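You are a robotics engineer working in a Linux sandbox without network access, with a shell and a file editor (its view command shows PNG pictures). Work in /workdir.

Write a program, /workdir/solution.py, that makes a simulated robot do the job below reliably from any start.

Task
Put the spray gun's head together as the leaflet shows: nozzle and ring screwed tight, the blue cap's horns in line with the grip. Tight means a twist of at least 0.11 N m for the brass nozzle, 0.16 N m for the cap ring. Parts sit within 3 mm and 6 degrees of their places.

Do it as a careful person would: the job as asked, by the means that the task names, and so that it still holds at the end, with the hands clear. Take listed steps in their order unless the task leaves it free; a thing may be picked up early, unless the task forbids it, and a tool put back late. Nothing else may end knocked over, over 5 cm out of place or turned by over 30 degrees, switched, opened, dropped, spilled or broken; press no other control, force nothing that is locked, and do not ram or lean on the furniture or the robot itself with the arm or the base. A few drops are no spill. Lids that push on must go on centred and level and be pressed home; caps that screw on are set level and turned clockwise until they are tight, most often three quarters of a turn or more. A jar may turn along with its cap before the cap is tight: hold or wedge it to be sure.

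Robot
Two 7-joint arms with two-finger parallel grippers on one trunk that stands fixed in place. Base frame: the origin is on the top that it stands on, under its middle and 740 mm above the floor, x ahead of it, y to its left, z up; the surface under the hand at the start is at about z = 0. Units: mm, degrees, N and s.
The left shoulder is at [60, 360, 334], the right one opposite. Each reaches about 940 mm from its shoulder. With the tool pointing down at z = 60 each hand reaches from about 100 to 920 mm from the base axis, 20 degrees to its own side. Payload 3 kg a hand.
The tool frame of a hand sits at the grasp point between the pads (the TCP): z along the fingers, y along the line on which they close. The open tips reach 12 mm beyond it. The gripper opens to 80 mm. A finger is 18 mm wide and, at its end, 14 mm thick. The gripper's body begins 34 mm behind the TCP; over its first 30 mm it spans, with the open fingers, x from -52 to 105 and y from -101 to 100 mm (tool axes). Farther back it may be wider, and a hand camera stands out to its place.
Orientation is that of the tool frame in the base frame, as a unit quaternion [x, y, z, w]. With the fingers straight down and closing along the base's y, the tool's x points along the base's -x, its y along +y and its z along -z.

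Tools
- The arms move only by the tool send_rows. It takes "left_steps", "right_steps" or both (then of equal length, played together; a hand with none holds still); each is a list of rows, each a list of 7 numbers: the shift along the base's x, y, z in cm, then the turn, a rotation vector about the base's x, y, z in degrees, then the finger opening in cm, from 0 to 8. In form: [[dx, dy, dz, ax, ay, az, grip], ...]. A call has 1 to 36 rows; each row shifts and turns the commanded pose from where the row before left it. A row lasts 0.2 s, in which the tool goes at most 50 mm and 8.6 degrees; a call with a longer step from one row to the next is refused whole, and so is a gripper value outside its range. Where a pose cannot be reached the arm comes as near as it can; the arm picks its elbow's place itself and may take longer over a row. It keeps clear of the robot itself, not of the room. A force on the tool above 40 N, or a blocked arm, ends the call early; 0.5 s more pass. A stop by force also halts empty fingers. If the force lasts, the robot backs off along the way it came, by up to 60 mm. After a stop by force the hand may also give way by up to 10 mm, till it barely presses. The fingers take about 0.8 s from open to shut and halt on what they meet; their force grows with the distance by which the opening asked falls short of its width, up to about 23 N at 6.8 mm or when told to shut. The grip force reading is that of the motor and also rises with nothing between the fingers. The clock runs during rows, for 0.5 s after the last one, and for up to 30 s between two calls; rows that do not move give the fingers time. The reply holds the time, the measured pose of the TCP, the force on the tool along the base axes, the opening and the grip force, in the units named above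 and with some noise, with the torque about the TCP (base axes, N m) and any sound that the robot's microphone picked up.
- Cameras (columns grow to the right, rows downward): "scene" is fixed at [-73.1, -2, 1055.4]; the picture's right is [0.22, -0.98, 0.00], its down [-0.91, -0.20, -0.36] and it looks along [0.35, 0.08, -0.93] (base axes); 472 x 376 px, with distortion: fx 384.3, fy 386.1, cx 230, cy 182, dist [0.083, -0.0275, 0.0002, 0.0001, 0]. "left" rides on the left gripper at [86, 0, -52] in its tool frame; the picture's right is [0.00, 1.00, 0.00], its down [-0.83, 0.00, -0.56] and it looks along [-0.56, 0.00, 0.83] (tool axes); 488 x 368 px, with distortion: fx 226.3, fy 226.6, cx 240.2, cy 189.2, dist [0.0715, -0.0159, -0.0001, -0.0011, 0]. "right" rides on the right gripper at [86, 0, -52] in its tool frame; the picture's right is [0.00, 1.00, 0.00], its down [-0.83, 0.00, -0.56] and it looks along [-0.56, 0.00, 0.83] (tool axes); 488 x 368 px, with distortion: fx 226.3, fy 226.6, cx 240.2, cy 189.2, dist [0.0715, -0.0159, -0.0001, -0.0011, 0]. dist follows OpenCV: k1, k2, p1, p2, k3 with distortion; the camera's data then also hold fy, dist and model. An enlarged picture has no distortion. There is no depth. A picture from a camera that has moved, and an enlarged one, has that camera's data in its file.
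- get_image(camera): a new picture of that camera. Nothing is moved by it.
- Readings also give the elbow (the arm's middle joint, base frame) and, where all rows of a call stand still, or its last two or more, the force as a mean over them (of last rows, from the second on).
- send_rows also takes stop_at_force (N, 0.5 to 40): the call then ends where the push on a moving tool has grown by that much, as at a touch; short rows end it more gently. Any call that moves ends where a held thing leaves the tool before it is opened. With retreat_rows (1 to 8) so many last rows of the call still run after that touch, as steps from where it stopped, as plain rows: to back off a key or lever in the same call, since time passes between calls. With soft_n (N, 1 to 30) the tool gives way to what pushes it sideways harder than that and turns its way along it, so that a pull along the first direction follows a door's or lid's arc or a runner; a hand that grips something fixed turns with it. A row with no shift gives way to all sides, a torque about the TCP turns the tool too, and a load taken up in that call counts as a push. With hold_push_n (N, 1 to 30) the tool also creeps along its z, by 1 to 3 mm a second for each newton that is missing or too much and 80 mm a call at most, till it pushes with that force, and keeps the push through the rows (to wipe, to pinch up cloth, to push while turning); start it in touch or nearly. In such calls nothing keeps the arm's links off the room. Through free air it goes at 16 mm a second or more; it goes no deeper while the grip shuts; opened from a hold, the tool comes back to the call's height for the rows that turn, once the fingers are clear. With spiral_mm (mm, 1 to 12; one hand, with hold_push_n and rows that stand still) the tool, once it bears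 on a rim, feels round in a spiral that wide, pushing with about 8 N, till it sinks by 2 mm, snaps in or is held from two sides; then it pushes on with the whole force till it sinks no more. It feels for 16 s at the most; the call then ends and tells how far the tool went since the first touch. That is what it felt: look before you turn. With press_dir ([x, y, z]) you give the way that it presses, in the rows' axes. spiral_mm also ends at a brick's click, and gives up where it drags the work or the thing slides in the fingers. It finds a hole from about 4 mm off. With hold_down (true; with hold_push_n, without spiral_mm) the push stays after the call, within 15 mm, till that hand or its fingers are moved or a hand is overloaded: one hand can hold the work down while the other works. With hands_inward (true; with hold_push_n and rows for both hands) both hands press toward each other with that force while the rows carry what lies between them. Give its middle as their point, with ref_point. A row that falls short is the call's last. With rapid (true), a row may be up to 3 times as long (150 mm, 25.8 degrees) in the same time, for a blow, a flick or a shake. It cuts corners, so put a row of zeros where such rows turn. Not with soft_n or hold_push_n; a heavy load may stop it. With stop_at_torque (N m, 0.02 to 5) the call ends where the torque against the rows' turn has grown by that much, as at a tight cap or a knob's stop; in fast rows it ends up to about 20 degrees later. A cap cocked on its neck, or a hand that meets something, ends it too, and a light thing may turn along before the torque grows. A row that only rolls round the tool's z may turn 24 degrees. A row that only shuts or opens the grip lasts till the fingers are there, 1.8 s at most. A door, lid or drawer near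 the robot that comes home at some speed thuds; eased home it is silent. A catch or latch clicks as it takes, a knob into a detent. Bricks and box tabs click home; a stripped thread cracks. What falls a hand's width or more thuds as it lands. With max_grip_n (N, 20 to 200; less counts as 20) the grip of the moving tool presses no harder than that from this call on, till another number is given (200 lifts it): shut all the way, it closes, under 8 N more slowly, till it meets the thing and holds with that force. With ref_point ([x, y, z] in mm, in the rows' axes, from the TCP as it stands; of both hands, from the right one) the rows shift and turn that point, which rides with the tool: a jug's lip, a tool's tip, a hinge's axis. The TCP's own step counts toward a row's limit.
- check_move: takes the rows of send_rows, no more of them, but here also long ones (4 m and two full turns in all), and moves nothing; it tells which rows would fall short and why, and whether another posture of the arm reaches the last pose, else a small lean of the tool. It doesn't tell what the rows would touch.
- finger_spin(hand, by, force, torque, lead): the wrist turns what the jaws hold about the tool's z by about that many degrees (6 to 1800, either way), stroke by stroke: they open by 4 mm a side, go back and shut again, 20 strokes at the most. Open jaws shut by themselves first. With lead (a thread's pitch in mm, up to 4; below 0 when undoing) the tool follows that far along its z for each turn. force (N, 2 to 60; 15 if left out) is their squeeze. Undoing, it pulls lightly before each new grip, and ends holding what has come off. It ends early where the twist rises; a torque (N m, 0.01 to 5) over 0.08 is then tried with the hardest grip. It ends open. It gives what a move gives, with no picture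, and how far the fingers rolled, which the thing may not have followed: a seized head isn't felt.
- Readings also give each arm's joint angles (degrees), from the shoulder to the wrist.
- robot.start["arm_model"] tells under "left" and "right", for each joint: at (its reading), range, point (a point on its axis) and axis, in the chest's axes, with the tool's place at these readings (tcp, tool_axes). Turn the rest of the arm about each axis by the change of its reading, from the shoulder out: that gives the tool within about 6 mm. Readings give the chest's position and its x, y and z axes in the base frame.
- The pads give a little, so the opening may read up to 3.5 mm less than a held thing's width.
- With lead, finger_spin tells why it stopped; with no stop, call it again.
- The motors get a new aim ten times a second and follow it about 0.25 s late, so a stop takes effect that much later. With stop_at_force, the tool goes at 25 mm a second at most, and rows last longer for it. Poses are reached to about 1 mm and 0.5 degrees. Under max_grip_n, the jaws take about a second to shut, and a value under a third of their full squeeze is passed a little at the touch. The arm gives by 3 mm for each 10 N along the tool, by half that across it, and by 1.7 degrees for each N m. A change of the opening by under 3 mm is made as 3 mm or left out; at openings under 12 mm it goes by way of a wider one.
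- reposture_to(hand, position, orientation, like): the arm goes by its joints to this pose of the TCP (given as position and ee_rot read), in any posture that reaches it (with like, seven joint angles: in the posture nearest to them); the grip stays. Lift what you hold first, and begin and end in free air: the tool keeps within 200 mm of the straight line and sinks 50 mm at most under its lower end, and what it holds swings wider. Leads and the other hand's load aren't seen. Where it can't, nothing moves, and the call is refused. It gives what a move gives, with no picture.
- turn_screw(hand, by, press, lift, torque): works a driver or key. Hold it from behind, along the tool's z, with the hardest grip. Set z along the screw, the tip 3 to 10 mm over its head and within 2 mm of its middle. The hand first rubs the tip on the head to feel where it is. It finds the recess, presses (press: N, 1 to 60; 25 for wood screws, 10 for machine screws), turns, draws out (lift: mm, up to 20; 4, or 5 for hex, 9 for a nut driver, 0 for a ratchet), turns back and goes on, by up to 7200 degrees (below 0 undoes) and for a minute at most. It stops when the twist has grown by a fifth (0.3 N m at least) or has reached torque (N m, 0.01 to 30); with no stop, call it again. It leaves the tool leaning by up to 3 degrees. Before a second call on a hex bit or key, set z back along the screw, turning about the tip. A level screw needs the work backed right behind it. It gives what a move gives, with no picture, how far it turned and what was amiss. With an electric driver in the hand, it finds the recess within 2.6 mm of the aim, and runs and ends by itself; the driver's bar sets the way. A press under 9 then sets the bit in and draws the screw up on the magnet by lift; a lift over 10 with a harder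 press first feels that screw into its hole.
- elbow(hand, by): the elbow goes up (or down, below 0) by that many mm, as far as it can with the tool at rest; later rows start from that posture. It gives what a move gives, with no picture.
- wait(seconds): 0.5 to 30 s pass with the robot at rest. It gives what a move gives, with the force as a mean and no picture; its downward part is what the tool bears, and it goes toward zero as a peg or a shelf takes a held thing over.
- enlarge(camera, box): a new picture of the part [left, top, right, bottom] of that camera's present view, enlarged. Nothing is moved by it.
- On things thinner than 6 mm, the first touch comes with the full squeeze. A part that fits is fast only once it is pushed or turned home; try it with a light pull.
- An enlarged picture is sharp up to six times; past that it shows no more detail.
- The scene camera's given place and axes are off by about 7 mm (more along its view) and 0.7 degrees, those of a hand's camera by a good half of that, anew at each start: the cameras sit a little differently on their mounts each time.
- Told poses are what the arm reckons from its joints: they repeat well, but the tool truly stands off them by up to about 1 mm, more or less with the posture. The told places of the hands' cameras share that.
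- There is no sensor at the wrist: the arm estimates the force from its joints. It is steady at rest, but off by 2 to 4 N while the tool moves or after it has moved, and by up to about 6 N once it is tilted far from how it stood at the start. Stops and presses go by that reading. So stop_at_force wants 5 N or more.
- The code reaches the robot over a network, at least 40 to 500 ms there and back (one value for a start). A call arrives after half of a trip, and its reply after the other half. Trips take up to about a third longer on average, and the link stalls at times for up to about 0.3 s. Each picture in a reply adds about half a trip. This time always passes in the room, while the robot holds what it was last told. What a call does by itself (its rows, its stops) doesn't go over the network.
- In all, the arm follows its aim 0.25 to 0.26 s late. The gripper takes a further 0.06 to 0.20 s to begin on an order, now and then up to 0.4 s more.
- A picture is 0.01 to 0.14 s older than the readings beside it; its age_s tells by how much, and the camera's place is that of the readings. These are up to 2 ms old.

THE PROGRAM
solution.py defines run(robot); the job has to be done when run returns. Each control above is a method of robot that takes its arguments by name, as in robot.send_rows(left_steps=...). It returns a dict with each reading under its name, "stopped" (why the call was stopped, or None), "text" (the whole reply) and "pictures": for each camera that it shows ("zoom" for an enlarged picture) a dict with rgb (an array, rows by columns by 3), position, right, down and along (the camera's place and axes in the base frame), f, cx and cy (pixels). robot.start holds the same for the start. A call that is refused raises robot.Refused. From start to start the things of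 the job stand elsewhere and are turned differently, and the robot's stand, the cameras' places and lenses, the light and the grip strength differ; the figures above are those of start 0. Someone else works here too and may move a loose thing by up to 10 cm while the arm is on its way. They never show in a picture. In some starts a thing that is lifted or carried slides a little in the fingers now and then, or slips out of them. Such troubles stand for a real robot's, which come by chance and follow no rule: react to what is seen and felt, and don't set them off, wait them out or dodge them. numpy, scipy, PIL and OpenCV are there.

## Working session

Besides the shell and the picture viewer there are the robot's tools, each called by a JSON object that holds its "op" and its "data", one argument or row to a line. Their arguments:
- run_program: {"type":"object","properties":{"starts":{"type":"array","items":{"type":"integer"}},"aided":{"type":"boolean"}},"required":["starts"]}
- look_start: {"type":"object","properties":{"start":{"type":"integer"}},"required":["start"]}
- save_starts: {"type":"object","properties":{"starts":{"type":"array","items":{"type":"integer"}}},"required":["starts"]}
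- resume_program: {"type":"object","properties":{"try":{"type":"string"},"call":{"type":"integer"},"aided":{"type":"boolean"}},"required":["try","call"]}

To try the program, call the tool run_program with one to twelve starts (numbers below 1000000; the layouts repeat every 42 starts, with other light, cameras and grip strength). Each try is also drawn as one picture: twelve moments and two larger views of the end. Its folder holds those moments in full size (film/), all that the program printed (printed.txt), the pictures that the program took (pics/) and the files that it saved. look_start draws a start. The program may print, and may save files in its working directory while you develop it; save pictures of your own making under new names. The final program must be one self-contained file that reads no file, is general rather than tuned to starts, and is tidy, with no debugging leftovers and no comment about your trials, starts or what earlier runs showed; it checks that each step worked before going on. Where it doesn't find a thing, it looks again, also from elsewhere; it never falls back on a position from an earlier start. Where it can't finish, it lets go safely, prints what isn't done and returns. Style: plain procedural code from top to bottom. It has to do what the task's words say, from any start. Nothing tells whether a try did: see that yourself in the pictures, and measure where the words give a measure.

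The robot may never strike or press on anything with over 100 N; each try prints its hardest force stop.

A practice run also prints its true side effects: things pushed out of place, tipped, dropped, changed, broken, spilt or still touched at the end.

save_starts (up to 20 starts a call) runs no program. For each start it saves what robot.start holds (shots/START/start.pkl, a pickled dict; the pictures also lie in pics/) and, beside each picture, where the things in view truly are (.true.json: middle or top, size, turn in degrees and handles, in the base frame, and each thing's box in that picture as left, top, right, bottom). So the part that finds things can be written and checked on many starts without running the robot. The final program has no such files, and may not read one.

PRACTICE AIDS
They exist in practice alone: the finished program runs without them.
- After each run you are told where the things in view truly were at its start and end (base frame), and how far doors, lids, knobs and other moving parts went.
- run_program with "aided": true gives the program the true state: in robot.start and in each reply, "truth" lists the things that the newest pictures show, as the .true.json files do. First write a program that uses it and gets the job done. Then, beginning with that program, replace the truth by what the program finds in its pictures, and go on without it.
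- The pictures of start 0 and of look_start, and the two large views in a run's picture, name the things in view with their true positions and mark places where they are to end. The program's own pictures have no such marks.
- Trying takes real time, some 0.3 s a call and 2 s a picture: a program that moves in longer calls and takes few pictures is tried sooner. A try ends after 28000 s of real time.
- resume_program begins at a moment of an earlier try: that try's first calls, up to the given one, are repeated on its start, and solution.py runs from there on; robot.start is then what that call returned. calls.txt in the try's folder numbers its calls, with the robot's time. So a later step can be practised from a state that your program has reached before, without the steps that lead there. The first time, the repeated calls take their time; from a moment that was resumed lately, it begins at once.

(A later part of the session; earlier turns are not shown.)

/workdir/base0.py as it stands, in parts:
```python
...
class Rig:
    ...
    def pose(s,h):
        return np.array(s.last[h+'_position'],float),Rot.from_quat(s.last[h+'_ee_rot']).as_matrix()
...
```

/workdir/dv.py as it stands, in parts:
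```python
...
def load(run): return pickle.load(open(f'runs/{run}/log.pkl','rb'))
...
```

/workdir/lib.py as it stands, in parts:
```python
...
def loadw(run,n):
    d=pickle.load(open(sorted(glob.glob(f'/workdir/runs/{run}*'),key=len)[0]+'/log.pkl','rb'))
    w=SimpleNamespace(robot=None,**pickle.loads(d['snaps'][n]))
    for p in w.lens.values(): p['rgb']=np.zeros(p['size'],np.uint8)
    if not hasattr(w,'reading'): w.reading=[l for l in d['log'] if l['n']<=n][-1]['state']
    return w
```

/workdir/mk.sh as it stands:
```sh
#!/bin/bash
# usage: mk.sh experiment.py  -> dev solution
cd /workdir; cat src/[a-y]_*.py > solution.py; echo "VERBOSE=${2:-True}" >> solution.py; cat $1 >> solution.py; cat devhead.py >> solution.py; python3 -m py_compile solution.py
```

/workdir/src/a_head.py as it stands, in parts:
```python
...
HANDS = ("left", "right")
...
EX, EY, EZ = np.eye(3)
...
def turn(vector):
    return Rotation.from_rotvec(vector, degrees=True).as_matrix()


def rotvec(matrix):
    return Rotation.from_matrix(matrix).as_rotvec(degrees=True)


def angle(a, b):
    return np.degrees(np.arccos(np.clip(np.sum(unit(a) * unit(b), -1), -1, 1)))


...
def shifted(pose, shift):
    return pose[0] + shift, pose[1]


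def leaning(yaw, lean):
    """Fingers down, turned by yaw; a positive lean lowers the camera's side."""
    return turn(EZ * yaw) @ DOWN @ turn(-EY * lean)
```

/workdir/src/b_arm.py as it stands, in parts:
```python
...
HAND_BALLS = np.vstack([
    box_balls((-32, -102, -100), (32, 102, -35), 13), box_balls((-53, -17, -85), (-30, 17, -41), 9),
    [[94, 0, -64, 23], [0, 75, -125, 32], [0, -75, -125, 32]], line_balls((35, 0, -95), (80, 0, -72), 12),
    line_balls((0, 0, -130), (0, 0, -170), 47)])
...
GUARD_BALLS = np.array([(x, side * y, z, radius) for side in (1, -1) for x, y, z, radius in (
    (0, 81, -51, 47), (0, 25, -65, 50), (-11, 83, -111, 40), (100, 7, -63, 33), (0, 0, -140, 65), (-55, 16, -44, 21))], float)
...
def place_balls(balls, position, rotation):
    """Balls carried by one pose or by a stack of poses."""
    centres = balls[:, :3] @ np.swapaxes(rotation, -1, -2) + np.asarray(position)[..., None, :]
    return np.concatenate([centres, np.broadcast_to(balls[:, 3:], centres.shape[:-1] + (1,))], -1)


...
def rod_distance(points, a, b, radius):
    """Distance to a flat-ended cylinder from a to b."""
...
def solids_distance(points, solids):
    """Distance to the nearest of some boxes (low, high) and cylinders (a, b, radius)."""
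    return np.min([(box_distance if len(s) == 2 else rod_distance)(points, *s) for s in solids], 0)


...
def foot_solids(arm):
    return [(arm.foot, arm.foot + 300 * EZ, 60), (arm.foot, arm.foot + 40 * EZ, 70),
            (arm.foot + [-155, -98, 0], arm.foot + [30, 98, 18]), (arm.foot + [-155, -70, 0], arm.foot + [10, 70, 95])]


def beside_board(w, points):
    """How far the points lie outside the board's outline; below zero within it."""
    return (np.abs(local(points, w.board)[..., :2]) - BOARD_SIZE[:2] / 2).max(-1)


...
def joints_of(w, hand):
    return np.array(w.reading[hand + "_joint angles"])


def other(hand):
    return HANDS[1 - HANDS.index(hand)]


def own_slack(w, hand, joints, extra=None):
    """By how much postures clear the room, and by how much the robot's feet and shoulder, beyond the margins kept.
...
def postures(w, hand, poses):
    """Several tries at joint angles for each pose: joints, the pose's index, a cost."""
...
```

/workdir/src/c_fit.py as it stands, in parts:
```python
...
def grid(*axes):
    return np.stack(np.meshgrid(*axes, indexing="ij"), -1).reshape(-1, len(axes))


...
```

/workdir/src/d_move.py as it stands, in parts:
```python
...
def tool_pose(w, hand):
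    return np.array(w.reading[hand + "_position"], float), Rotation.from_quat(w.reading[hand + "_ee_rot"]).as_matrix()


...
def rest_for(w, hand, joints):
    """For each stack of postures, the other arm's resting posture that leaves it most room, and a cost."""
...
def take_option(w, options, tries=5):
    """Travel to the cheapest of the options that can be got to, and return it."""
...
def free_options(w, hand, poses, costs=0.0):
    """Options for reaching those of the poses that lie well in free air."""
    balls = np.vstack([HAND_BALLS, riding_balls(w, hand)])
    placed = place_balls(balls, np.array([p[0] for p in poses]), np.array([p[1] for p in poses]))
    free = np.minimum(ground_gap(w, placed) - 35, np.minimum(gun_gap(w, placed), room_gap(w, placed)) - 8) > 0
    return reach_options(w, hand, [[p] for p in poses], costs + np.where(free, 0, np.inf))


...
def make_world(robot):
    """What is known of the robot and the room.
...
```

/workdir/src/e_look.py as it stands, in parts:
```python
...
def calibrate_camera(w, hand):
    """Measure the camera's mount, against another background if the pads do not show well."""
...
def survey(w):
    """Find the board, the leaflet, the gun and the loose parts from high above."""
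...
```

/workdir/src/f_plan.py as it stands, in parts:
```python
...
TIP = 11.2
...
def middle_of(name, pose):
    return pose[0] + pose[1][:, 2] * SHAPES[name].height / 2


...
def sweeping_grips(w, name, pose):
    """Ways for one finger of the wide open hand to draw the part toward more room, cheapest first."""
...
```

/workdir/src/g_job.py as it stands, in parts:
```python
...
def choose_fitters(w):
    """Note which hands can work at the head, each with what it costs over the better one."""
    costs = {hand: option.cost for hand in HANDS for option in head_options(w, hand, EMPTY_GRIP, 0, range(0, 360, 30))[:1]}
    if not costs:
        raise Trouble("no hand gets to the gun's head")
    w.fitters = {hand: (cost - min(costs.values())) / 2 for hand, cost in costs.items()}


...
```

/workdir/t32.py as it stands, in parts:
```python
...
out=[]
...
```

{"op": "run_program", "data": {
  "starts": [168,171,172,173,174,175,176,177,178,179,180,181],
  "aided": true
}}

```text
start 168: the program ran to its end; ended at 507 s after 216 calls; force stops 0; side effects: none; picture: runs/044_start168/film.png
truly, at the start (base frame, mm): nozzle seal middle [126.0, 202.0, 5.0], turned 111.0 degrees; air baffle middle [347.0, 354.0, 14.0], turned -132.0 degrees; air cap middle [349.0, -98.0, 27.0], turned -94.0 degrees; brass nozzle middle [257.0, -148.0, 18.0], turned -125.0 degrees; cap ring middle [121.0, -20.0, 11.0], turned 41.0 degrees; spray gun leaflet middle [537.0, 7.0, 133.0], turned -94.0 degrees; spray gun middle [260.0, 113.0, 93.0], turned -90.0 degrees
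truly, at the end (base frame, mm): air cap middle [260.0, 97.0, 176.0], turned -89.0 degrees; brass nozzle middle [260.0, 97.0, 170.0], turned 111.0 degrees; cap ring middle [260.0, 97.0, 154.0], turned 86.0 degrees

start 171: the program ran to its end; ended at 654 s after 256 calls; force stops 0; side effects: none; picture: runs/044_start171/film.png
truly, at the start (base frame, mm): nozzle seal middle [153.0, 203.0, 5.0], turned 72.0 degrees; air baffle middle [340.0, 246.0, 14.0], turned -116.0 degrees; air cap middle [152.0, -29.0, 23.0], turned 26.0 degrees; brass nozzle middle [240.0, -252.0, 9.0], turned 55.0 degrees; cap ring middle [292.0, -244.0, 16.0], turned 93.0 degrees; spray gun leaflet middle [529.0, 87.0, 133.0], turned -87.0 degrees; spray gun middle [260.0, 63.0, 93.0], turned -90.0 degrees; spray gun work board middle [280.0, 50.0, 5.0], turned -90.0 degrees
truly, at the end (base frame, mm): air cap middle [259.0, 44.0, 176.0], turned 91.0 degrees; brass nozzle middle [259.0, 44.0, 170.0], turned -138.0 degrees; cap ring middle [259.0, 44.0, 154.0], turned 98.0 degrees

start 172: the program ran to its end; ended at 323 s after 156 calls; force stops 0; side effects: none; picture: runs/044_start172/film.png
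truly, at the start (base frame, mm): nozzle seal middle [202.0, 281.0, 5.0], turned -33.0 degrees; air baffle middle [212.0, 57.0, 13.0], turned -158.0 degrees; air cap middle [306.0, -129.0, 27.0], turned 154.0 degrees; brass nozzle middle [187.0, -138.0, 9.0], turned -133.0 degrees; cap ring middle [404.0, 43.0, 20.0], turned 152.0 degrees; spray gun leaflet middle [569.0, 40.0, 133.0], turned -93.0 degrees; spray gun middle [310.0, 113.0, 93.0], turned -90.0 degrees; spray gun work board middle [330.0, 100.0, 5.0], turned -90.0 degrees
truly, at the end (base frame, mm): nozzle seal middle [172.0, 334.0, 5.0], turned -50.0 degrees; air baffle middle [212.0, 57.0, 13.0], turned -158.0 degrees; air cap middle [306.0, -129.0, 27.0], turned 154.0 degrees; brass nozzle middle [187.0, -138.0, 9.0], turned -133.0 degrees; cap ring middle [404.0, 43.0, 20.0], turned 152.0 degrees; spray gun middle [310.0, 113.0, 93.0], turned -90.0 degrees; spray gun work board middle [330.0, 100.0, 5.0], turned -90.0 degrees

start 173: the program ran to its end; ended at 522 s after 193 calls; force stops 0; side effects: none; picture: runs/044_start173/film.png
truly, at the start (base frame, mm): nozzle seal middle [253.0, 224.0, 14.0], turned 139.0 degrees; air baffle middle [371.0, 278.0, 14.0], turned 126.0 degrees; air cap middle [196.0, 25.0, 18.0], turned 30.0 degrees; brass nozzle middle [413.0, -215.0, 18.0], turned -18.0 degrees; cap ring middle [225.0, -171.0, 20.0], turned -48.0 degrees; spray gun leaflet middle [598.0, 20.0, 133.0], turned -94.0 degrees
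truly, at the end (base frame, mm): air cap middle [310.0, -6.0, 176.0], turned 90.0 degrees; brass nozzle middle [310.0, -5.0, 170.0], turned 44.0 degrees; cap ring middle [310.0, -5.0, 154.0], turned -48.0 degrees

start 174: the program ran to its end; ended at 705 s after 264 calls; force stops 0; side effects: none; picture: runs/044_start174/film.png
truly, at the start (base frame, mm): nozzle seal middle [130.0, 151.0, 14.0], turned 45.0 degrees; air baffle middle [232.0, 285.0, 12.0], turned -129.0 degrees; air cap middle [362.0, 75.0, 22.0], turned -17.0 degrees; brass nozzle middle [321.0, -102.0, 18.0], turned -16.0 degrees; cap ring middle [209.0, -188.0, 20.0], turned 121.0 degrees; spray gun leaflet middle [502.0, 2.0, 133.0], turned -89.0 degrees; spray gun middle [210.0, 13.0, 93.0], turned -90.0 degrees
truly, at the end (base frame, mm): air cap middle [211.0, -5.0, 176.0], turned 90.0 degrees; brass nozzle middle [210.0, -5.0, 170.0], turned -59.0 degrees; cap ring middle [210.0, -5.0, 154.0], turned 160.0 degrees

start 175: the program ran to its end; ended at 496 s after 203 calls; force stops 0; side effects: none; picture: runs/044_start175/film.png
truly, at the start (base frame, mm): nozzle seal middle [252.0, 217.0, 14.0], turned -79.0 degrees; air baffle middle [289.0, 297.0, 5.0], turned -144.0 degrees; air cap middle [303.0, -318.0, 14.0], turned 170.0 degrees; brass nozzle middle [231.0, -99.0, 18.0], turned 4.0 degrees; cap ring middle [456.0, 76.0, 17.0], turned 37.0 degrees; spray gun leaflet middle [613.0, -56.0, 133.0], turned -93.0 degrees
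truly, at the end (base frame, mm): nozzle seal middle [310.0, -5.0, 153.0], turned -119.0 degrees; air baffle middle [311.0, -5.0, 154.0], turned 125.0 degrees; air cap middle [310.0, -5.0, 176.0], turned -89.0 degrees; brass nozzle middle [310.0, -5.0, 170.0], turned 142.0 degrees; cap ring middle [310.0, -5.0, 154.0], turned 58.0 degrees

start 176: the program ran to its end; ended at 485 s after 202 calls; force stops 0; side effects: none; picture: runs/044_start176/film.png
truly, at the start (base frame, mm): air baffle middle [427.0, 127.0, 14.0], turned -72.0 degrees; air cap middle [216.0, -222.0, 27.0], turned 98.0 degrees; brass nozzle middle [314.0, -178.0, 18.0], turned -45.0 degrees; cap ring middle [398.0, -253.0, 20.0], turned -43.0 degrees; spray gun leaflet middle [567.0, 51.0, 133.0], turned -88.0 degrees; spray gun middle [310.0, 13.0, 93.0], turned -90.0 degrees
truly, at the end (base frame, mm): nozzle seal middle [310.0, -4.0, 153.0], turned -118.0 degrees; air baffle middle [310.0, -5.0, 154.0], turned -42.0 degrees; air cap middle [311.0, -5.0, 176.0], turned 90.0 degrees; brass nozzle middle [310.0, -5.0, 170.0], turned -130.0 degrees; cap ring middle [310.0, -5.0, 154.0], turned -45.0 degrees

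start 177: the program ran to its end; ended at 493 s after 185 calls; force stops 0; side effects: none; picture: runs/044_start177/film.png
truly, at the start (base frame, mm): nozzle seal middle [235.0, 168.0, 14.0], turned -86.0 degrees; air baffle middle [420.0, 254.0, 14.0], turned -97.0 degrees; air cap middle [316.0, -308.0, 18.0], turned -142.0 degrees; brass nozzle middle [268.0, -224.0, 18.0], turned 14.0 degrees; cap ring middle [404.0, -90.0, 20.0], turned -151.0 degrees; spray gun leaflet middle [576.0, -70.0, 133.0], turned -92.0 degrees
truly, at the end (base frame, mm): air cap middle [310.0, -6.0, 176.0], turned -90.0 degrees; brass nozzle middle [310.0, -5.0, 170.0], turned 104.0 degrees; cap ring middle [310.0, -5.0, 154.0], turned -150.0 degrees

start 178: the program ran to its end; ended at 666 s after 255 calls; force stops 0; side effects: none; picture: runs/044_start178/film.png
truly, at the start (base frame, mm): nozzle seal middle [155.0, 150.0, 5.0], turned 9.0 degrees; air baffle middle [420.0, 25.0, 14.0], turned -42.0 degrees; air cap middle [196.0, -56.0, 22.0], turned -37.0 degrees; brass nozzle middle [309.0, -186.0, 18.0], turned -77.0 degrees; cap ring middle [303.0, -259.0, 20.0], turned 99.0 degrees; spray gun leaflet middle [604.0, -65.0, 133.0], turned -90.0 degrees; spray gun middle [310.0, 13.0, 93.0], turned -90.0 degrees
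truly, at the end (base frame, mm): nozzle seal middle [310.0, -6.0, 153.0], turned -51.0 degrees; air baffle middle [311.0, -5.0, 154.0], turned -1.0 degrees; air cap middle [311.0, -5.0, 176.0], turned 89.0 degrees; brass nozzle middle [310.0, -5.0, 170.0], turned -145.0 degrees; cap ring middle [310.0, -5.0, 154.0], turned 1.0 degrees

start 179: the program ran to its end; ended at 544 s after 220 calls; force stops 0; side effects: none; picture: runs/044_start179/film.png
truly, at the start (base frame, mm): nozzle seal middle [177.0, 175.0, 14.0], turned -100.0 degrees; air baffle middle [217.0, 237.0, 11.0], turned -29.0 degrees; air cap middle [293.0, -215.0, 27.0], turned 88.0 degrees; brass nozzle middle [343.0, -347.0, 9.0], turned 138.0 degrees; cap ring middle [217.0, -303.0, 20.0], turned 95.0 degrees; spray gun leaflet middle [536.0, 3.0, 133.0], turned -96.0 degrees
truly, at the end (base frame, mm): nozzle seal middle [260.0, -55.0, 153.0], turned 138.0 degrees; air baffle middle [261.0, -55.0, 154.0], turned 23.0 degrees; air cap middle [260.0, -55.0, 176.0], turned 88.0 degrees; brass nozzle middle [260.0, -55.0, 170.0], turned -161.0 degrees; cap ring middle [260.0, -55.0, 154.0], turned 41.0 degrees

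start 180: the program ran to its end; ended at 712 s after 261 calls; force stops 0; side effects: none; picture: runs/044_start180/film.png
truly, at the start (base frame, mm): nozzle seal middle [237.0, 220.0, 14.0], turned 103.0 degrees; air baffle middle [382.0, 276.0, 14.0], turned 174.0 degrees; air cap middle [202.0, 67.0, 23.0], turned 86.0 degrees; brass nozzle middle [199.0, -255.0, 9.0], turned -148.0 degrees; cap ring middle [216.0, -75.0, 20.0], turned 45.0 degrees; spray gun leaflet middle [575.0, -58.0, 133.0], turned -88.0 degrees; spray gun middle [310.0, 13.0, 93.0], turned -90.0 degrees
truly, at the end (base frame, mm): air baffle middle [309.0, -5.0, 154.0], turned 85.0 degrees; air cap middle [309.0, -4.0, 176.0], turned -91.0 degrees; brass nozzle middle [310.0, -5.0, 170.0], turned 125.0 degrees; cap ring middle [310.0, -5.0, 154.0], turned 20.0 degrees

start 181: the program ran to its end; ended at 501 s after 198 calls; force stops 0; side effects: none; picture: runs/044_start181/film.png
truly, at the start (base frame, mm): nozzle seal middle [253.0, 175.0, 14.0], turned -4.0 degrees; air baffle middle [363.0, 308.0, 5.0], turned -99.0 degrees; air cap middle [403.0, -135.0, 27.0], turned 61.0 degrees; brass nozzle middle [218.0, -50.0, 18.0], turned -123.0 degrees; cap ring middle [263.0, -292.0, 17.0], turned 20.0 degrees; spray gun leaflet middle [602.0, 12.0, 133.0], turned -93.0 degrees; spray gun middle [310.0, 13.0, 93.0], turned -90.0 degrees; spray gun work board middle [330.0, 0.0, 5.0], turned -90.0 degrees
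truly, at the end (base frame, mm): air cap middle [309.0, -5.0, 176.0], turned 88.0 degrees; brass nozzle middle [310.0, -5.0, 170.0], turned -128.0 degrees; cap ring middle [310.0, -5.0, 154.0], turned -67.0 degrees
```

```bash
cd /workdir && cp final_a.py solution.py; python3 sm.py 044 | cut -c1-420; ls -lt --time-style=full-iso *.py *.pkl | head -60 | awk '{print $7,$9}' | tr '\n' ' '; grep -l "check_move" *.py; grep -l GUARD *.py
```

```text
168: seaR @ nozL* nozL @ s970 s107t s22t bafR capR h1.3 rinL* rinL s1010 s41t s2t h1.6 OK
171: seaR^ seaR @ nozL^ nozL* nozL @ s980 s135t s90 s90 s45t bafR @ capR @ h1.7 rinL @ s960 s111t s1t h0.3 OK
172: seaR <28 The seal: the fingers did not get round it> <47 The seal: no hand gets at it> <56 The seal: no hand gets at it> <70 The seal: no hand gets at it> <83 The seal: no hand gets at it> <95 The seal: no hand gets at it> <107 The seal: no hand gets at it> <119 The seal: no hand gets at it> <132 The seal: no hand gets at it> <144 The seal: no hand gets at it> <144 Stopping: the seal could not be put on. Not don
173: seaR nozR* nozR s960 s133t s2t bafR @ capR h-0.6 rinL @ s960 s111t s1t h-0.8 OK
174: seaR @ nozR* nozR* nozR s980 s131t s2t bafR* bafR @ capR @ h-0.8 rinL @ s960 s107t s2t h-4.0 s-120 h-4.0 h0.1 s89t s1t h1.4 OK
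175: seaR @ nozL^ [54 slip] <55 The nozzle: it has slipped out of the fingers> nozL s1090t s2t bafR @ capR* capR h0.5 rinR s960 s111t s1t h2.8 OK
176: <23 The seal: it is not where it was seen> seaR @ nozL* nozL @ s1093t s2t bafR capL h0.3 rinL s950 s106t s2t h-0.3 OK
177: seaR @ nozL* nozL s1093t s2t bafR capL h-0.6 rinR s1042t s2t h-1.0 OK
178: seaR nozL* nozL* nozL @ s1113t s23t bafL @ capL @ h-1.1 rinL @ s960 s136t s2t h-3.3 s-120 h-3.3 h4.4 h0.1 s111t s1t h-1.3 OK
179: seaR @ nozR* nozR s1092t s2t bafR* bafR @ capL h0.6 rinL* rinL s940 s115t s1t h-2.5 OK
180: seaR @ nozL^ nozL* nozL s970 s128t s2t (124 NOROUTE) bafR capR [157 slip] <158 The cap: it has slipped out of the fingers> capR* [171 slip] <172 The cap: it has slipped out of the fingers> capR [189 slip] <190 The cap: it has slipped out of the fingers> capR h-0.6 rinL s1056t s1t h-2.6 OK
181: seaR @ nozR* nozR s1087t s2t bafR @ capL h-1.1 rinL* rinL s950 s111t s1t h-2.6 OK
20:45:04.389247446 solution.py 20:11:16.880164259 final_a.py 20:11:16.712146849 p5.py 20:10:50.445519102 chk.py 20:09:59.431604744 fin.py 19:54:00.042338055 t45.py 19:35:13.552585668 t44.py 19:20:42.100123197 e15.py 19:20:42.070378186 blob.py 19:08:50.988943581 cont.py 19:07:26.205869589 t43.py 19:07:04.976746915 sm.py 19:03:53.946992280 t42.py 19:01:04.894114994 t41.py 18:51:01.235305984 t40.py 18:27:25.091584131 t39.py 18:25:43.037141805 t34.py 18:24:55.486616994 t38.py 18:01:16.880979949 t37.py 18:00:59.643517260 t36.py 18:00:38.513264066 t35.py 17:59:05.684068220 t33.py 17:58:25.847510773 heldA.pkl 17:57:29.363508390 heldB.pkl 17:55:49.845459835 t32.py 17:55:14.099133017 t31.py 17:54:57.571439376 t30.py 17:36:28.791455222 rec.pkl 17:36:27.988702571 t29.py 17:35:56.470732278 t28.py 17:10:10.161973052 bad2.pkl 17:09:54.271844707 bad1.pkl 17:00:50.382166847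 mc2.py 17:00:27.506900405 t27.py 16:59:00.243360382 t26.py 16:55:18.619351034 t25.py 16:54:32.437589810 t24.py 16:53:37.025961426 v23.py 16:53:22.642409069 t23.py 16:51:26.801806373 t22.py 16:50:50.533831162 t21.py 16:25:07.435274641 e14.py 16:24:48.381982335 v22.py 16:18:21.946986335 e13.py 16:17:58.370867822 t20.py 16:17:20.923254965 v21.py 16:17:20.878908596 p4.py 16:16:47.610913161 v20.py 16:16:30.683252845 v19.py 16:15:30.053167487 p3.py 16:14:56.783248885 t19.py 16:14:34.923247963 probeS.pkl 16:14:34.480585579 t18.py 16:02:00.523216144 e12.py 16:01:09.641545283 t17.py 16:00:31.706490990 t16.py 16:00:31.643212395 p2.py 15:59:54.080403038 t14.py 15:59:27.323209682 t15.py 15:31:12.143138182 mc.py e1.py
e12.py
final_a.py
solution.py
final_a.py
p3.py
solution.py
```

```bash
cd /workdir && cat e12.py; echo ------; cat t18.py; echo ------; cat t19.py; echo -----; cat p3.py; sed -n 1,48p runs/044_start172/dbg.txt | cut -c1-250; ls runs/022*
```

```text
import pickle
def job(robot):
    w=make_world(robot); robot.w=w
    rng=np.random.default_rng(5); out=[]
    for rest in (2,1):
        park(w,'left',rest)
        goal=(np.array([340.,170,330]),leaning(0,0))
        j,o,c=postures(w,'right',[goal]); k=np.argmin(c+np.abs(j[:,2]-30)/10); travel(w,'right',j[k])
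        p,R=tool_pose(w,'right'); q7=joints_of(w,'right')[6]; print('q',joints_of(w,'right'),joints_of(w,'left'))
        for n in range(260):
            b=rng.uniform(-95,5); d=turn(EZ*b)@EX
            yaw=rng.uniform(-35,235); z=rng.choice([15,15,15,30,60,100,160])
            tiltdir=rng.uniform(-100,100); tilt=rng.uniform(0,42)*(rng.random()>.25)
            tv=np.cross(EZ,turn(EZ*(b+tiltdir))@EX)*tilt
            start=np.array([60,360,z])+d*260
            rows=[[0,0,0,0,0,yaw/2,3.]]*2+[[*((start*[1,1,0]+EZ*(z+60)-p)/10),*tv,3.],[0,0,-6,0,0,0,3.]]+[[*(-d*.55),0,0,0,3.]]*32
            r=robot._r.check_move(right_steps=[list(map(float,x)) for x in rows])
            out.append((rest,start,d,turn(tv)@turn(EZ*yaw)@R,r['text'],joints_of(w,'left')))
    pickle.dump((out,w.arms),open('probe.pkl','wb'))
------
from lib import *
import re,collections
out,arms=pickle.load(open('runs/031_start21/probe.pkl','rb'))
print(collections.Counter(re.sub(r'[\d.]+|, ','',o[4].split('(',1)[-1]) for o in out))
S=[]
for rest,start,d,R,text,ql in out:
    m=re.search(r'\(row (\d+): ([^;]*); short by ([\d.]+) mm and ([\d.]+)',text)
    if not m or int(m.group(1))<5 or 'meet' not in m.group(2): continue
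    n=int(m.group(1)); p=start-d*(5.5*(n-4)-float(m.group(3)))
    S.append((rest,p,R,float(m.group(3)),ql,d,'body' in m.group(2)))
print(len(S),collections.Counter(s[3] for s in S))
pickle.dump((S,arms),open('probeS.pkl','wb'))
foot=arms['left'].foot; L=[]
z=HAND_BALLS[:,2]; cam=HAND_BALLS[:,0]>34
names=np.where(cam,'cam',np.where(z<=-120,'fl',np.where(HAND_BALLS[:,0]<-33,'back','box')))
B=np.vstack([HAND_BALLS,line_balls((0,0,-190),(0,0,-245),48),finger_balls(30)]); names=np.r_[names,['l5']*3,['fing']*len(finger_balls(30))]
for rest,p,R,sh,ql,d,body in S:
    P=place_balls(B,p,R); r=np.hypot(*(P[:,:2]-foot[:2]).T)-P[:,3]; k=np.argmin(r+np.clip(P[:,2]-140,0,60)*.25)
    L.append((rest,names[k],r[k],P[k,2],np.degrees(np.arctan2(d[1],d[0])),B[k,:3],body))

im=np.full((900,1400,3),255,np.uint8); col=dict(cam=(0,0,255),fl=(0,160,0),back=(255,0,255),box=(255,0,0),l5=(0,0,0),fing=(0,200,200))
for i in range(2):
    for r in range(40,180,10): cv2.line(im,(i*700+(r-40)*5,0),(i*700+(r-40)*5,900),(220,220,220)); cv2.putText(im,str(r),(i*700+(r-40)*5,890),0,.4,(0,0,0))
for zz in range(0,420,20): cv2.line(im,(0,870-zz*2),(1400,870-zz*2),(220,220,220)); cv2.putText(im,str(zz),(0,870-zz*2),0,.4,(0,0,0))
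for l in L: cv2.circle(im,(int((l[0]==1)*700+(l[2]-40)*5),int(870-l[3]*2)),4,col[l[1]],-1 if l[6] else 1)
for i,(k,c) in enumerate(col.items()): cv2.putText(im,k,(600,20+20*i),0,.6,c)
cv2.imwrite('probe.png',im)
------
from lib import *
from scipy.optimize import least_squares
S,arms=pickle.load(open('probeS.pkl','rb')); foot=arms['left'].foot
Sb=[s for s in S if s[6]]; P=np.array([s[1] for s in Sb]); R=np.array([s[2] for s in Sb])
def model(x):
    b=x[1:].reshape(-1,4); b=np.vstack([b,b*[1,-1,1,1]]); B=place_balls(b,P,R)
    return (rod_distance(B[...,:3],foot-200*EZ,foot+x[0]*EZ,80)-B[...,3]).min(-1)
b0=np.array([[0,75,-65,50],[0,25,-65,50],[0,75,-110,50],[94,0,-64,40],[0,0,-140,65],[-35,0,-62,40],[0,25,-10,35]],float)
x0=np.r_[140,b0.ravel()]
r=least_squares(lambda x:np.r_[model(x),(x-x0)*.03],x0,loss='soft_l1'); m=model(r.x)
print(r.x[0],'\n',r.x[1:].reshape(-1,4).round(1)); print(np.percentile(m,[1,5,25,50,75,95,99]))
# with the present balls
def cur(H,rad,extra):
    B=place_balls(np.vstack([HAND_BALLS,extra]),P,R); return (rod_distance(B[...,:3],foot-200*EZ,foot+H*EZ,rad)-B[...,3]).min(-1)
for H in (130,140,150):
    print(H,np.percentile(cur(H,70,np.zeros((0,4))),[1,5,25,50,75,95,99]))
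# other-arm boundary
for rest in (2,1):
  G=[]
  for s in S:
    if s[6] or s[0]!=rest: continue
    a=arms['left']; L=link_balls(a,joint_motions(a,s[4][None]))[0]; n=len(line_balls(np.zeros(3),EZ*130,62))
    H=place_balls(HAND_BALLS,s[1],s[2]); W=place_balls(line_balls((0,0,-190),(0,0,-245),48),s[1],s[2])
    G.append((balls_gap(H,L),balls_gap(W,L),balls_gap(np.vstack([H,W]),L[:n]),balls_gap(np.vstack([H,W]),L[n:]),np.degrees(np.arctan2(s[5][1],s[5][0])),s[1][2]))
  G=np.array(G); print(rest); print(G[np.argsort(G[:,4])].round().astype(int).T)
-----
from ed import *
sub('b_arm.py','''    feet = solids_distance(front[..., :3], foot_solids(arm) + foot_solids(w.arms[other(hand)])) - front[..., 3]
    feet_margin = 33 + np.clip(45 - front[..., 2] / 4, 0, 24)
    return np.min(room, 0), np.minimum((feet - feet_margin).min(-1), balls_gap(front, links[:, :len(arm.links[1])]) - 28)
''','''    guard, own = place_balls(GUARD_BALLS, *tool), [balls_gap(front, links[:, :len(arm.links[1])]) - 28]
    for each in w.arms.values():
        own += [(solids_distance(front[..., :3], foot_solids(each)) - front[..., 3]).min(-1) - 33,
                (rod_distance(guard[..., :3], each.foot, each.foot + 140 * EZ, 80) - guard[..., 3]).min(-1) - 9]
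    return np.min(room, 0), np.min(own, 0)
''')
sub('b_arm.py','''PAD_BALLS =''','''# The room round the hand that the robot keeps free of its own feet.
GUARD_BALLS = np.array([(x, side * y, z, radius) for side in (1, -1) for x, y, z, radius in (
    (0, 81, -51, 47), (0, 25, -65, 50), (-11, 83, -111, 40), (100, 7, -63, 33), (0, 0, -140, 65), (-55, 16, -44, 21))], float)
PAD_BALLS =''')
  [1] 1.7 wait r {'seconds': 1} p[527.1, -92.6, 334.1] F[-0.8, 0.0, 0.8] T[0.01, -0.06, 0.02] w79.9/0.1 q[24, -2, 6, 120, 0, 61, 30]  
  [8] 7.9 repost l  p[298.8, 560.6, 458.0] F[-0.8, 0.3, 0.1] T[0.07, -0.09, 0.01] w79.9/0.0 q[-41, -45, 0, 140, 0, 85, -40] dq1  
  [9] 9.8 repost r  p[335.5, 1.0, 445.6] F[0.6, 1.4, 0.1] T[0.15, 0.23, 0.0] w79.9/0.0 q[40, -5, 3, 107, 22, 102, 42] dq2  
   recognise seal [204.5 279.    5.5] 2 [72. 52. 99.]
   recognise nozzle [ 188.8 -138.5    9.9] 89 [ 69.  85. 100.]
   recognise baffle [214.   55.8  11.6] 35 [ 82.  81. 100.]
   recognise cap [ 307.3 -129.6   27.1] 1 [ 77.  85. 100.]
   recognise ring [405.2  42.1  20.6] 1 [70. 96. 85.]
SNAP 17 9.8
  [18] 28.8 repost l  p[381.7, 387.7, 538.2] F[0.1, 1.1, 0.7] T[-0.12, 0.23, -0.17] w79.9/0.0 q[-4, -40, 0, 125, 0, 95, -40] dq1  
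  [19] 30.2 send_r r  p[335.5, 0.9, 445.5] F[0.3, 1.0, 0.5] T[0.17, 0.19, 0.02] w32.4/0.1 q[40, -5, 2, 107, 22, 102, 42]  
  [20] 33.8 repost r  p[296.8, 197.2, 180.1] F[-1.1, -0.8, -0.4] T[0.3, 0.07, 0.01] w32.4/0.0 q[31, 37, 44, 99, -28, 72, -50] dq1  
  [21] 35.5 repost r  p[211.2, 279.0, 66.3] F[-2.6, 0.9, -1.8] T[-0.03, -0.14, -0.01] w32.4/0.0 q[31, 59, 52, 97, -49, 54, -78] dq2  
   recognise seal [201.4 281.8   4.8] 1 [84. 36. 92.]
   board [-1.  0.] [1.]
   CHECK {'stopped': None, 'text': 'every row is in reach', 'every row is in reach': '', 'pictures': {}}
GRIP seal right True seating_grips [201.4 281.8  12.8] [-0. -0. -1.] [ 0. -1.  0.] [ 0.   0.  12.5] 0.9
  [24] 38.2 send_r r  p[201.9, 282.1, 62.9] F[-2.4, -0.7, -1.6] T[0.06, -0.14, 0.1] w32.4/0.0 q[35, 56, 50, 98, -53, 52, -73]  
  [25] 41.0 send_r r {'stop_at_force': 12} p[201.6, 281.6, 12.7] F[-1.5, 1.5, -0.2] T[-0.05, 0.06, -0.01] w32.4/0.0 q[38, 61, 46, 96, -56, 49, -72]  
  [26] 42.5 send_r r  p[201.7, 281.6, 12.9] F[-1.4, 1.5, -0.1] T[-0.07, 0.07, 0.0] w0.0/20.7 q[38, 61, 46, 96, -56, 49, -72]  
  [27] 43.9 send_r r  p[201.7, 281.6, 12.9] F[-1.4, 1.5, -0.2] T[-0.06, 0.05, 0.0] w31.1/0.1 q[38, 61, 46, 96, -56, 49, -72]  
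  [28] 46.8 send_r r {'stop_at_force': 20} p[201.4, 281.4, 63.1] F[-2.8, -0.5, 0.7] T[0.0, 0.01, -0.04] w31.1/0.2 q[35, 56, 49, 98, -53, 52, -73]  
The seal: the fingers did not get round it. Beginning again.
SNAP 28 46.8
  [29] 49.0 repost r  p[407.5, 140.9, 198.5] F[-3.3, -0.5, -0.6] T[0.14, -0.27, 0.08] w31.1/0.1 q[24, 30, 40, 104, -36, 68, -59] dq0  
  [30] 51.1 repost r  p[537.5, -315.2, 362.5] F[-1.3, -0.3, -0.6] T[0.09, 0.2, -0.01] w31.1/0.2 q[-6, -7, 18, 122, -18, 76, -49] dq2  
  [31] 53.4 repost r  p[299.5, -560.9, 457.4] F[-2.8, 0.0, 0.4] T[0.03, -0.17, 0.06] w31.1/0.1 q[-41, -45, 0, 140, 0, 85, -40] dq1  
  [32] 56.0 repost l  p[267.0, 225.3, 368.0] F[-0.3, -0.8, 1.2] T[0.3, 0.08, -0.09] w79.9/0.0 q[27, -37, -4, 146, 10, 100, 24] dq1  
   recognise seal [ 268.6 -189.1    9.6] 82 [ 7.  0. 27.]
   recognise seal [ 212.1 -185.1    9.6] 49 [ 5. 11. 64.]
   recognise seal [ 286.4 -188.5    9.6] 95 [8. 0. 0.]
   recognise seal [ 247.3 -188.5    9.6] 96 [8. 0. 0.]
   recognise seal [ 335.2 -208.8    9.6] 85 [ 2.  0. 79.]
   recognise nozzle [ 188.3 -136.3    9.1] 90 [ 68.  77. 100.]
   recognise baffle [213.   57.3  11.3] 35 [79. 80. 99.]
   recognise cap [ 306.7 -126.5   27. ] 0 [ 79.  82. 100.]
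   recognise ring [ 305.8 -108.4   31.3] 87 [18. 45. 97.]
   recognise ring [124.9 409.3  22.7] 87 [24. 63. 77.]
   recognise ring [339.7 213.2  42.4] 83 [23. 25. 86.]
   recognise ring [ 189.2 -104.1   22.5] 87 [19. 28. 97.]
   recognise ring [240.6 375.8  31.4] 88 [ 8. 19. 69.]
  [47] 75.5 repost l  p[353.5, 95.6, 457.8] F[-0.9, 0.1, 1.5] T[0.09, 0.14, -0.09] w79.9/0.0 q[30, -13, 2, 113, 17, 107, 33] dq1  
   recognise seal [ 211.3 -158.     9.9] 100 [65.  3.  6.]
   recognise seal [206.1 -73.5   6.8] 16 [10. 16. 37.]
   recognise seal [172.4 333.3   5.7] 3 [68. 54. 99.]
   recognise nozzle [ 187.6 -137.     9.5] 91 [ 62.  81. 100.]
   recognise baffle [212.2  56.9  11.8] 35 [ 81.  82. 100.]
   recognise cap [ 306.2 -127.6   26.9] 0 [ 76.  84. 100.]
calls.txt
film
film.png
log.pkl
pics
printed.txt
probe.pkl
solution.py
```

```bash
cd /workdir && cat > t46.py <<'E'
from lib import *
# foot at origin; radial outward = +x
P=np.array([(x,y,z) for x in np.linspace(-9,9,7) for y in (0,7,14) for z in (TIP,8,5,2,-2,-5.5)],float)
res=[]
for width in (0,80):
  pts=np.vstack([P+[0,width/2,0],(P+[0,width/2,0])*[1,-1,1]])
  for yaw,lean,roll in grid(range(0,360,4),range(-64,40,3),range(-30,31,3) ):
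    R=leaning(yaw,lean)@turn(EX*roll)
    f=pts@R.T; body=HAND_BALLS[:,:3]@R.T
    h=max(1-f[:,2].min(),2.5-(body[:,2]-HAND_BALLS[:,3]).min())
    f=f+EZ*h; low=f[f[:,2]<7]
    if not len(low): continue
    g=GUARD_BALLS[:,:3]@R.T+EZ*h
    need=GUARD_BALLS[:,3]+9
    dz=np.maximum(g[:,2]-140,0); rad=80+np.sqrt(np.maximum(need**2-dz**2,0)); rad[dz>need]=0
    # TCP at (X,0): need hypot(X+gx,gy)>=rad
    X=np.max(np.where(rad>np.abs(g[:,1]),np.sqrt(np.maximum(rad**2-g[:,1]**2,0))-g[:,0],-99))
    r=np.hypot(low[:,0]+X,low[:,1]); k=r.argmin()
    res.append((width,yaw,lean,roll,X,h,r[k],*low[k],np.argmax(np.where(rad>np.abs(g[:,1]),np.sqrt(np.maximum(rad**2-g[:,1]**2,0))-g[:,0],-99))%6))
res=np.array(res)
for width in (0,80):
    a=res[res[:,0]==width]; print(a[np.argsort(a[:,6])][:10].round(1))
    a=a[a[:,3]==0]; print(a[np.argsort(a[:,6])][:6].round(1))
    a=a[a[:,2]>-40]; print(a[np.argsort(a[:,6])][:6].round(1))
E
time python3 t46.py; python3 t19.py | head -14
```

```text
[[  0.  312.  -52.   15.  122.1  17.7 110.3 -12.3 -10.9   6.2   3. ]
 [  0.   48.  -52.  -15.  122.1  17.7 110.3 -12.3  10.9   6.2   3. ]
 [  0.   52.  -49.  -18.  123.   17.9 111.1 -12.5  11.2   7.    0. ]
 [  0.  308.  -49.   18.  123.   17.9 111.1 -12.5 -11.2   7.    0. ]
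 [  0.  312.  -52.   18.  119.6  19.3 111.5  -8.3  -5.9   7.    3. ]
 [  0.   48.  -52.  -18.  119.6  19.3 111.5  -8.3   5.9   7.    3. ]
 [  0.  308.  -52.   18.  120.   19.3 111.5  -8.7  -5.3   7.    0. ]
 [  0.   52.  -52.  -18.  120.   19.3 111.5  -8.7   5.3   7.    0. ]
 [  0.  308.  -52.   15.  124.4  17.7 111.8 -13.  -10.    6.2   0. ]
 [  0.   52.  -52.  -15.  124.4  17.7 111.8 -13.   10.    6.2   0. ]]
[[  0.  316.  -55.    0.  131.   18.9 118.6 -12.6  -7.3   5.1   3. ]
 [  0.   44.  -55.    0.  131.   18.9 118.6 -12.6   7.3   5.1   3. ]
 [  0.   40.  -55.    0.  130.9  18.9 119.1 -12.1   8.1   5.1   3. ]
 [  0.  320.  -55.    0.  130.9  18.9 119.1 -12.1  -8.1   5.1   3. ]
 [  0.   36.  -55.    0.  130.7  18.9 119.6 -11.5   9.    5.1   3. ]
 [  0.  324.  -55.    0.  130.7  18.9 119.6 -11.5  -9.    5.1   3. ]]
[[  0.  216.   29.    0.  141.   15.2 126.5 -14.7   6.6   6.8   5. ]
 [  0.  144.   29.    0.  141.   15.2 126.5 -14.7  -6.6   6.8   5. ]
 [  0.  212.   29.    0.  141.2  15.2 127.2 -14.2   7.6   6.8   5. ]
 [  0.  148.   29.    0.  141.2  15.2 127.2 -14.2  -7.6   6.8   5. ]
 [  0.  180.   29.    0.  135.6  15.2 127.5  -8.1   0.    6.8   5. ]
 [  0.  152.   29.    0.  141.1  15.2 127.7 -13.7  -8.6   6.8   5. ]]
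[[ 80.   40.  -58.    6.  130.7  22.9  96.  -41.   34.2   6.4   0. ]
 [ 80.  320.  -58.   -6.  130.7  22.9  96.  -41.  -34.2   6.4   0. ]
 [ 80.  332.  -61.  -21.  132.   28.7  96.1 -40.9 -30.8   6.4   3. ]
 [ 80.   28.  -61.   21.  132.   28.7  96.1 -40.9  30.8   6.4   3. ]
 [ 80.  336.  -61.  -24.  132.   29.4  97.2 -40.  -31.2   5.9   3. ]
 [ 80.   24.  -61.   24.  132.   29.4  97.2 -40.   31.2   5.9   3. ]
 [ 80.  316.  -55.    3.  128.5  19.1  97.2 -39.1 -38.    7.    3. ]
 [ 80.   44.  -55.   -3.  128.5  19.1  97.2 -39.1  38.    7.    3. ]
 [ 80.   24.  -61.   27.  133.9  31.   97.2 -41.1  28.8   6.4   3. ]
 [ 80.  336.  -61.  -27.  133.9  31.   97.2 -41.1 -28.8   6.4   3. ]]
[[ 80.  316.  -55.    0.  131.   18.9  97.5 -40.4 -36.1   5.1   3. ]
 [ 80.   44.  -55.    0.  131.   18.9  97.5 -40.4  36.1   5.1   3. ]
 [ 80.  316.  -52.    0.  135.4  15.4  98.9 -42.5 -34.    6.1   3. ]
 [ 80.   44.  -52.    0.  135.4  15.4  98.9 -42.5  34.    6.1   3. ]
 [ 80.   48.  -52.    0.  140.2  15.4 100.3 -44.8  30.9   6.1   0. ]
 [ 80.  312.  -52.    0.  140.2  15.4 100.3 -44.8 -30.9   6.1   0. ]]
[[ 80.  220.   29.    0.  144.6  15.2 109.8 -40.9  36.2   6.8   0. ]
 [ 80.  140.   29.    0.  144.6  15.2 109.8 -40.9 -36.2   6.8   0. ]
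 [ 80.  216.   29.    0.  141.   15.2 109.9 -38.3  39.    6.8   5. ]
 [ 80.  144.   29.    0.  141.   15.2 109.9 -38.3 -39.    6.8   5. ]
 [ 80.  312.  -37.    0.  152.4  15.4 112.1 -44.6 -31.1   6.4   3. ]
 [ 80.   48.  -37.    0.  152.4  15.4 112.1 -44.6  31.1   6.4   3. ]]
139.9375297103702 
 [[   0.2   81.   -51.    46.9]
 [   0.    25.   -65.    50. ]
 [ -10.7   82.7 -110.8   39.7]
 [ 100.     6.8  -62.7   32.5]
 [  -0.    -0.  -140.    65. ]
 [ -55.5   16.1  -44.4   21.1]
 [  -0.9   49.8    0.7   36.7]]
[-6.29 -3.32 -1.38 -0.03  1.42  3.64 36.64]
130 [18.87 21.88 26.27 29.78 34.51 42.49 82.8 ]
140 [18.87 21.45 25.98 29.06 33.4  40.08 75.96]
150 [17.31 21.21 25.77 28.79 32.94 39.06 67.69]
2
[[ 22   1 -12  23  51  66  47  -4   0  -7  40  16  11  12 -10  17  -3   1 -19  41   5 -20   7 -20   4  -5   3  11  14   3  -1   5   4  60  78  86  30  63  62  42  23  41  75 134]
real	0m7.373s
user	0m7.438s
sys	0m0.084s
```

```bash
cd /workdir && cat > t47.py <<'E'
from t8 import *
def stuck(run,name):
    d=pickle.load(open(f'runs/{run}/log.pkl','rb'))
    L=open(f'runs/{run}/dbg.txt').read().split('\n'); i=next(k for k,l in enumerate(L) if 'no hand gets at it' in l)
    n=int(next(l for l in L[i:] if l.startswith('SNAP')).split()[1]); w=loadw(run,n); w.failures=[]
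    w.parts[name]=[l['parts'][name] for l in d['log'] if l['parts'] and name in l['parts'] and l['n']>n][0]
    return w
CASES=(('044_start172','seal'),('042_start155','seal'),('034_start21','seal'))
if __name__=='__main__':
  for run,name in CASES:
    w=stuck(run,name); pose=w.parts[name]; m=middle_of(name,pose)
    print(run,m,np.linalg.norm((m-w.arms['left'].foot)[:2]),'gun',w.gun[0],'beside',beside_board(w,m))
    G=sweeping_grips(w,name,pose); print(len(G))
    rows=[]
    for g in G:
        guard=place_balls(GUARD_BALLS,*g.pose); body=place_balls(HAND_BALLS,*g.pose); a=w.arms['left']
        s1=(rod_distance(guard[:,:3],a.foot,a.foot+140*EZ,80)-guard[:,3]).min()-9
        s2=(solids_distance(body[:,:3],foot_solids(a))-body[:,3]).min()-33
        rows.append((s1,s2,g.cost,angle(g.pose[1][:,2],-EZ),*g.pose[1][:,2],*g.away,*g.pose[0]))
    rows=np.array(rows); order=np.argsort(-rows[:,0])[:8]
    for k in order:
        g=G[k]; out=[]
        for hand in HANDS:
            j,o,c=postures(w,hand,[g.pose])
            if len(j):
                room,own=own_slack(w,hand,j); rest,rc=rest_for(w,hand,j[:,None]); b=np.argmax(np.minimum(room,own)); out.append((hand,len(j),room[b].round(),own[b].round(),rc[b].round(1)))
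        print(rows[k].round(1),out)
E
time python3 t47.py
```

```text
044_start172 [172.71 334.     6.17] 115.78844856359585 gun [311.13  94.4  148.77] beside 42.39733208715643
62
[-19.4  -4.8   6.7  42.   -0.5   0.4  -0.7  28.9  34.5   0.  191.1 354.1  16.6] [('left', 3, np.float64(-1.0), np.float64(-19.0), np.float64(0.0)), ('right', 3, np.float64(14.0), np.float64(-19.0), np.float64(2.3))]
[-25.6 -11.3   7.9  42.   -0.6   0.3  -0.7  22.5  39.    0.  187.4 356.9  16.6] [('left', 3, np.float64(7.0), np.float64(-26.0), np.float64(0.0)), ('right', 3, np.float64(33.0), np.float64(-26.0), np.float64(10.1))]
[-30.9 -16.2   4.4   0.    0.    0.   -1.    7.8 -44.3   0.  181.3 307.9  12.4] [('right', 6, np.float64(75.0), np.float64(-31.0), np.float64(26.8))]
[-31.1 -17.6   9.2  42.   -0.6   0.2  -0.7  15.4  42.3   0.  183.3 359.1  16.6] [('left', 3, np.float64(-5.0), np.float64(-31.0), np.float64(0.0)), ('right', 3, np.float64(7.0), np.float64(-31.0), np.float64(1.3))]
[-33.2 -20.1   9.8  42.   -0.7   0.1  -0.7  -7.8 -44.3  -0.  169.4 306.9  16.6] [('left', 2, np.float64(8.0), np.float64(-33.0), np.float64(0.0)), ('right', 3, np.float64(28.0), np.float64(-33.0), np.float64(7.9))]
[-35.2 -13.6   5.1   0.    0.    0.   -1.   22.5  39.   -0.  189.7 355.5  12.4] [('right', 6, np.float64(81.0), np.float64(-35.0), np.float64(23.8))]
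[-36.1 -23.7  10.7  42.   -0.7   0.1  -0.7   7.8  44.3   0.  178.6 360.6  16.6] [('left', 2, np.float64(-6.0), np.float64(-36.0), np.float64(0.0)), ('right', 3, np.float64(41.0), np.float64(-36.0), np.float64(9.4))]
[-36.9 -21.9   3.9   0.    0.    0.   -1.   28.9  34.5  -0.  190.1 354.9  12.4] [('right', 6, np.float64(81.0), np.float64(-37.0), np.float64(23.7))]
042_start155 [112.85 260.45   5.88] 112.66217422113147 gun [260.05  44.86 149.12] beside 51.75078956681281
71
[-15.1  -4.2   5.2  42.   -0.6   0.2  -0.7 -15.4 -42.3  -0.  104.7 234.4  16.3] [('left', 2, np.float64(-4.0), np.float64(-15.0), np.float64(1.0)), ('right', 3, np.float64(-4.0), np.float64(-15.0), np.float64(1.5))]
[-15.3  -1.3  14.4  48.   -0.6   0.5  -0.7 -28.9 -34.5  -0.   96.9 238.3  18.4] [('left', 6, np.float64(-12.0), np.float64(-15.0), np.float64(1.0)), ('right', 3, np.float64(-12.0), np.float64(-15.0), np.float64(0.6))]
[-19.2  -4.5   6.1  42.   -0.6   0.3  -0.7 -22.5 -39.   -0.  100.4 236.3  16.3] [('left', 2, np.float64(-14.0), np.float64(-19.0), np.float64(1.0)), ('right', 3, np.float64(-6.0), np.float64(-19.0), np.float64(0.9))]
[-20.6  -7.2   8.   48.   -0.5   0.6  -0.7 -34.5 -28.9  -0.   92.9 241.9  15.3] [('left', 6, np.float64(2.0), np.float64(-21.0), np.float64(1.0)), ('right', 6, np.float64(-6.0), np.float64(-21.0), np.float64(0.6))]
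[-24.9 -12.4  10.5  48.   -0.4   0.6  -0.7 -39.  -22.5  -0.   90.1 245.6  15.3] [('left', 6, np.float64(14.0), np.float64(-25.0), np.float64(1.0)), ('right', 6, np.float64(14.0), np.float64(-25.0), np.float64(0.6))]
[-25.9 -11.5   6.3  42.   -0.5   0.4  -0.7 -28.9 -34.5  -0.   95.8 239.2  15.4] [('left', 2, np.float64(-6.0), np.float64(-26.0), np.float64(1.0)), ('right', 3, np.float64(-10.0), np.float64(-26.0), np.float64(0.8))]
[-30.9 -20.6   3.7  25.   -0.4   0.1  -0.9 -15.4 -42.3  -0.  101.3 235.7  15.1] [('right', 3, np.float64(50.0), np.float64(-31.0), np.float64(1.6))]
[-32.2 -18.2   7.1  42.   -0.4   0.5  -0.7 -34.5 -28.9  -0.   92.2 242.6  15.4] [('left', 2, np.float64(-9.0), np.float64(-32.0), np.float64(1.0)), ('right', 6, np.float64(21.0), np.float64(-32.0), np.float64(1.2))]
034_start21 [166.83 385.95   6.35] 110.05980054594619 gun [310.52 144.65 149.  ] beside 48.934862775338814
69
[-18.9  -7.    4.9  42.   -0.6   0.3  -0.7  22.5  39.    0.  181.5 408.8  16.7] [('left', 3, np.float64(-9.0), np.float64(-19.0), np.float64(0.3)), ('right', 3, np.float64(6.0), np.float64(-19.0), np.float64(inf))]
[-21.   -6.3   6.3  42.   -0.6   0.2  -0.7  15.4  42.3   0.  176.7 411.4  15.8] [('left', 3, np.float64(-20.0), np.float64(-21.0), np.float64(0.3)), ('right', 3, np.float64(24.0), np.float64(-21.0), np.float64(19.6))]
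[-27.  -12.5   7.   42.   -0.7   0.1  -0.7   7.8  44.3   0.  172.7 412.6  16.7] [('left', 3, np.float64(-17.0), np.float64(-27.0), np.float64(0.3))]
[-30.3 -18.1  12.3  42.   -0.5   0.4  -0.7  28.9  34.5   0.  184.7 406.5  19. ] [('left', 1, np.float64(21.0), np.float64(-30.0), np.float64(0.3)), ('right', 3, np.float64(-9.0), np.float64(-30.0), np.float64(inf))]
[-33.  -19.    8.2  42.   -0.7   0.   -0.7   0.   45.    0.  168.1 413.1  16.7] [('left', 2, np.float64(-0.0), np.float64(-33.0), np.float64(0.3))]
[-34.8 -24.5   3.6  25.   -0.4   0.2  -0.9  22.5  39.    0.  178.4 410.6  15.6] [('right', 3, np.float64(54.0), np.float64(-43.0), np.float64(inf))]
[-35.6 -20.3   4.3   0.    0.    0.   -1.    7.8  44.3  -0.  175.4 412.1  12.5] [('right', 6, np.float64(65.0), np.float64(-80.0), np.float64(inf))]
[-36.9 -22.4   4.5  25.   -0.4   0.1  -0.9  15.4  42.3   0.  174.  412.3  15.6] [('right', 3, np.float64(52.0), np.float64(-37.0), np.float64(inf))]
real	0m9.673s
user	0m9.223s
sys	0m0.625s
```

```bash
cd /workdir && cat > e16.py <<'E'
import pickle
def job(robot):
    w=make_world(robot); robot.w=w
    for hand in HANDS: calibrate_camera(w,hand)
    survey(w); choose_fitters(w)
    rng=np.random.default_rng(5); out=[]; foot=w.arms['left'].foot
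    for hand,b in (('right',-60),('right',-15),('left',-15),('left',15),('left',-60)):
        d=turn(EZ*b)@EX
        goal=(foot+d*230+EZ*200,leaning(b,-45))
        o=take_option(w,free_options(w,hand,[goal,shifted(goal,EZ*60)]))
        if not o: print('cannot',hand,b); continue
        p,R=tool_pose(w,hand); print('q',hand,b,joints_of(w,hand),joints_of(w,other(hand)))
        for n in range(110):
            lean=rng.uniform(-60,-38); yaw=rng.uniform(-60,60); roll=rng.uniform(-12,12)*(rng.random()>.5); g=rng.choice([8.,8.,8.,1.])
            T=leaning(b+yaw,lean)@turn(EX*roll); z=rng.uniform(14,24)
            start=foot+d*190+EZ*z
            rows=[[0,0,0,*rotvec(T@R.T),g],[*((start-p)/10),0,0,0,g]]+[[*(-d*.25),0,0,0,g]]*34
            r=robot._r.check_move(**{hand+'_steps':[list(map(float,x)) for x in rows]})
            out.append((hand,b,start,d,T,r['text'],g,lean,yaw,roll,joints_of(w,other(hand))))
    pickle.dump((out,w.arms),open('probe.pkl','wb'))
E
./mk.sh e16.py False
```

```text
(no output)
```

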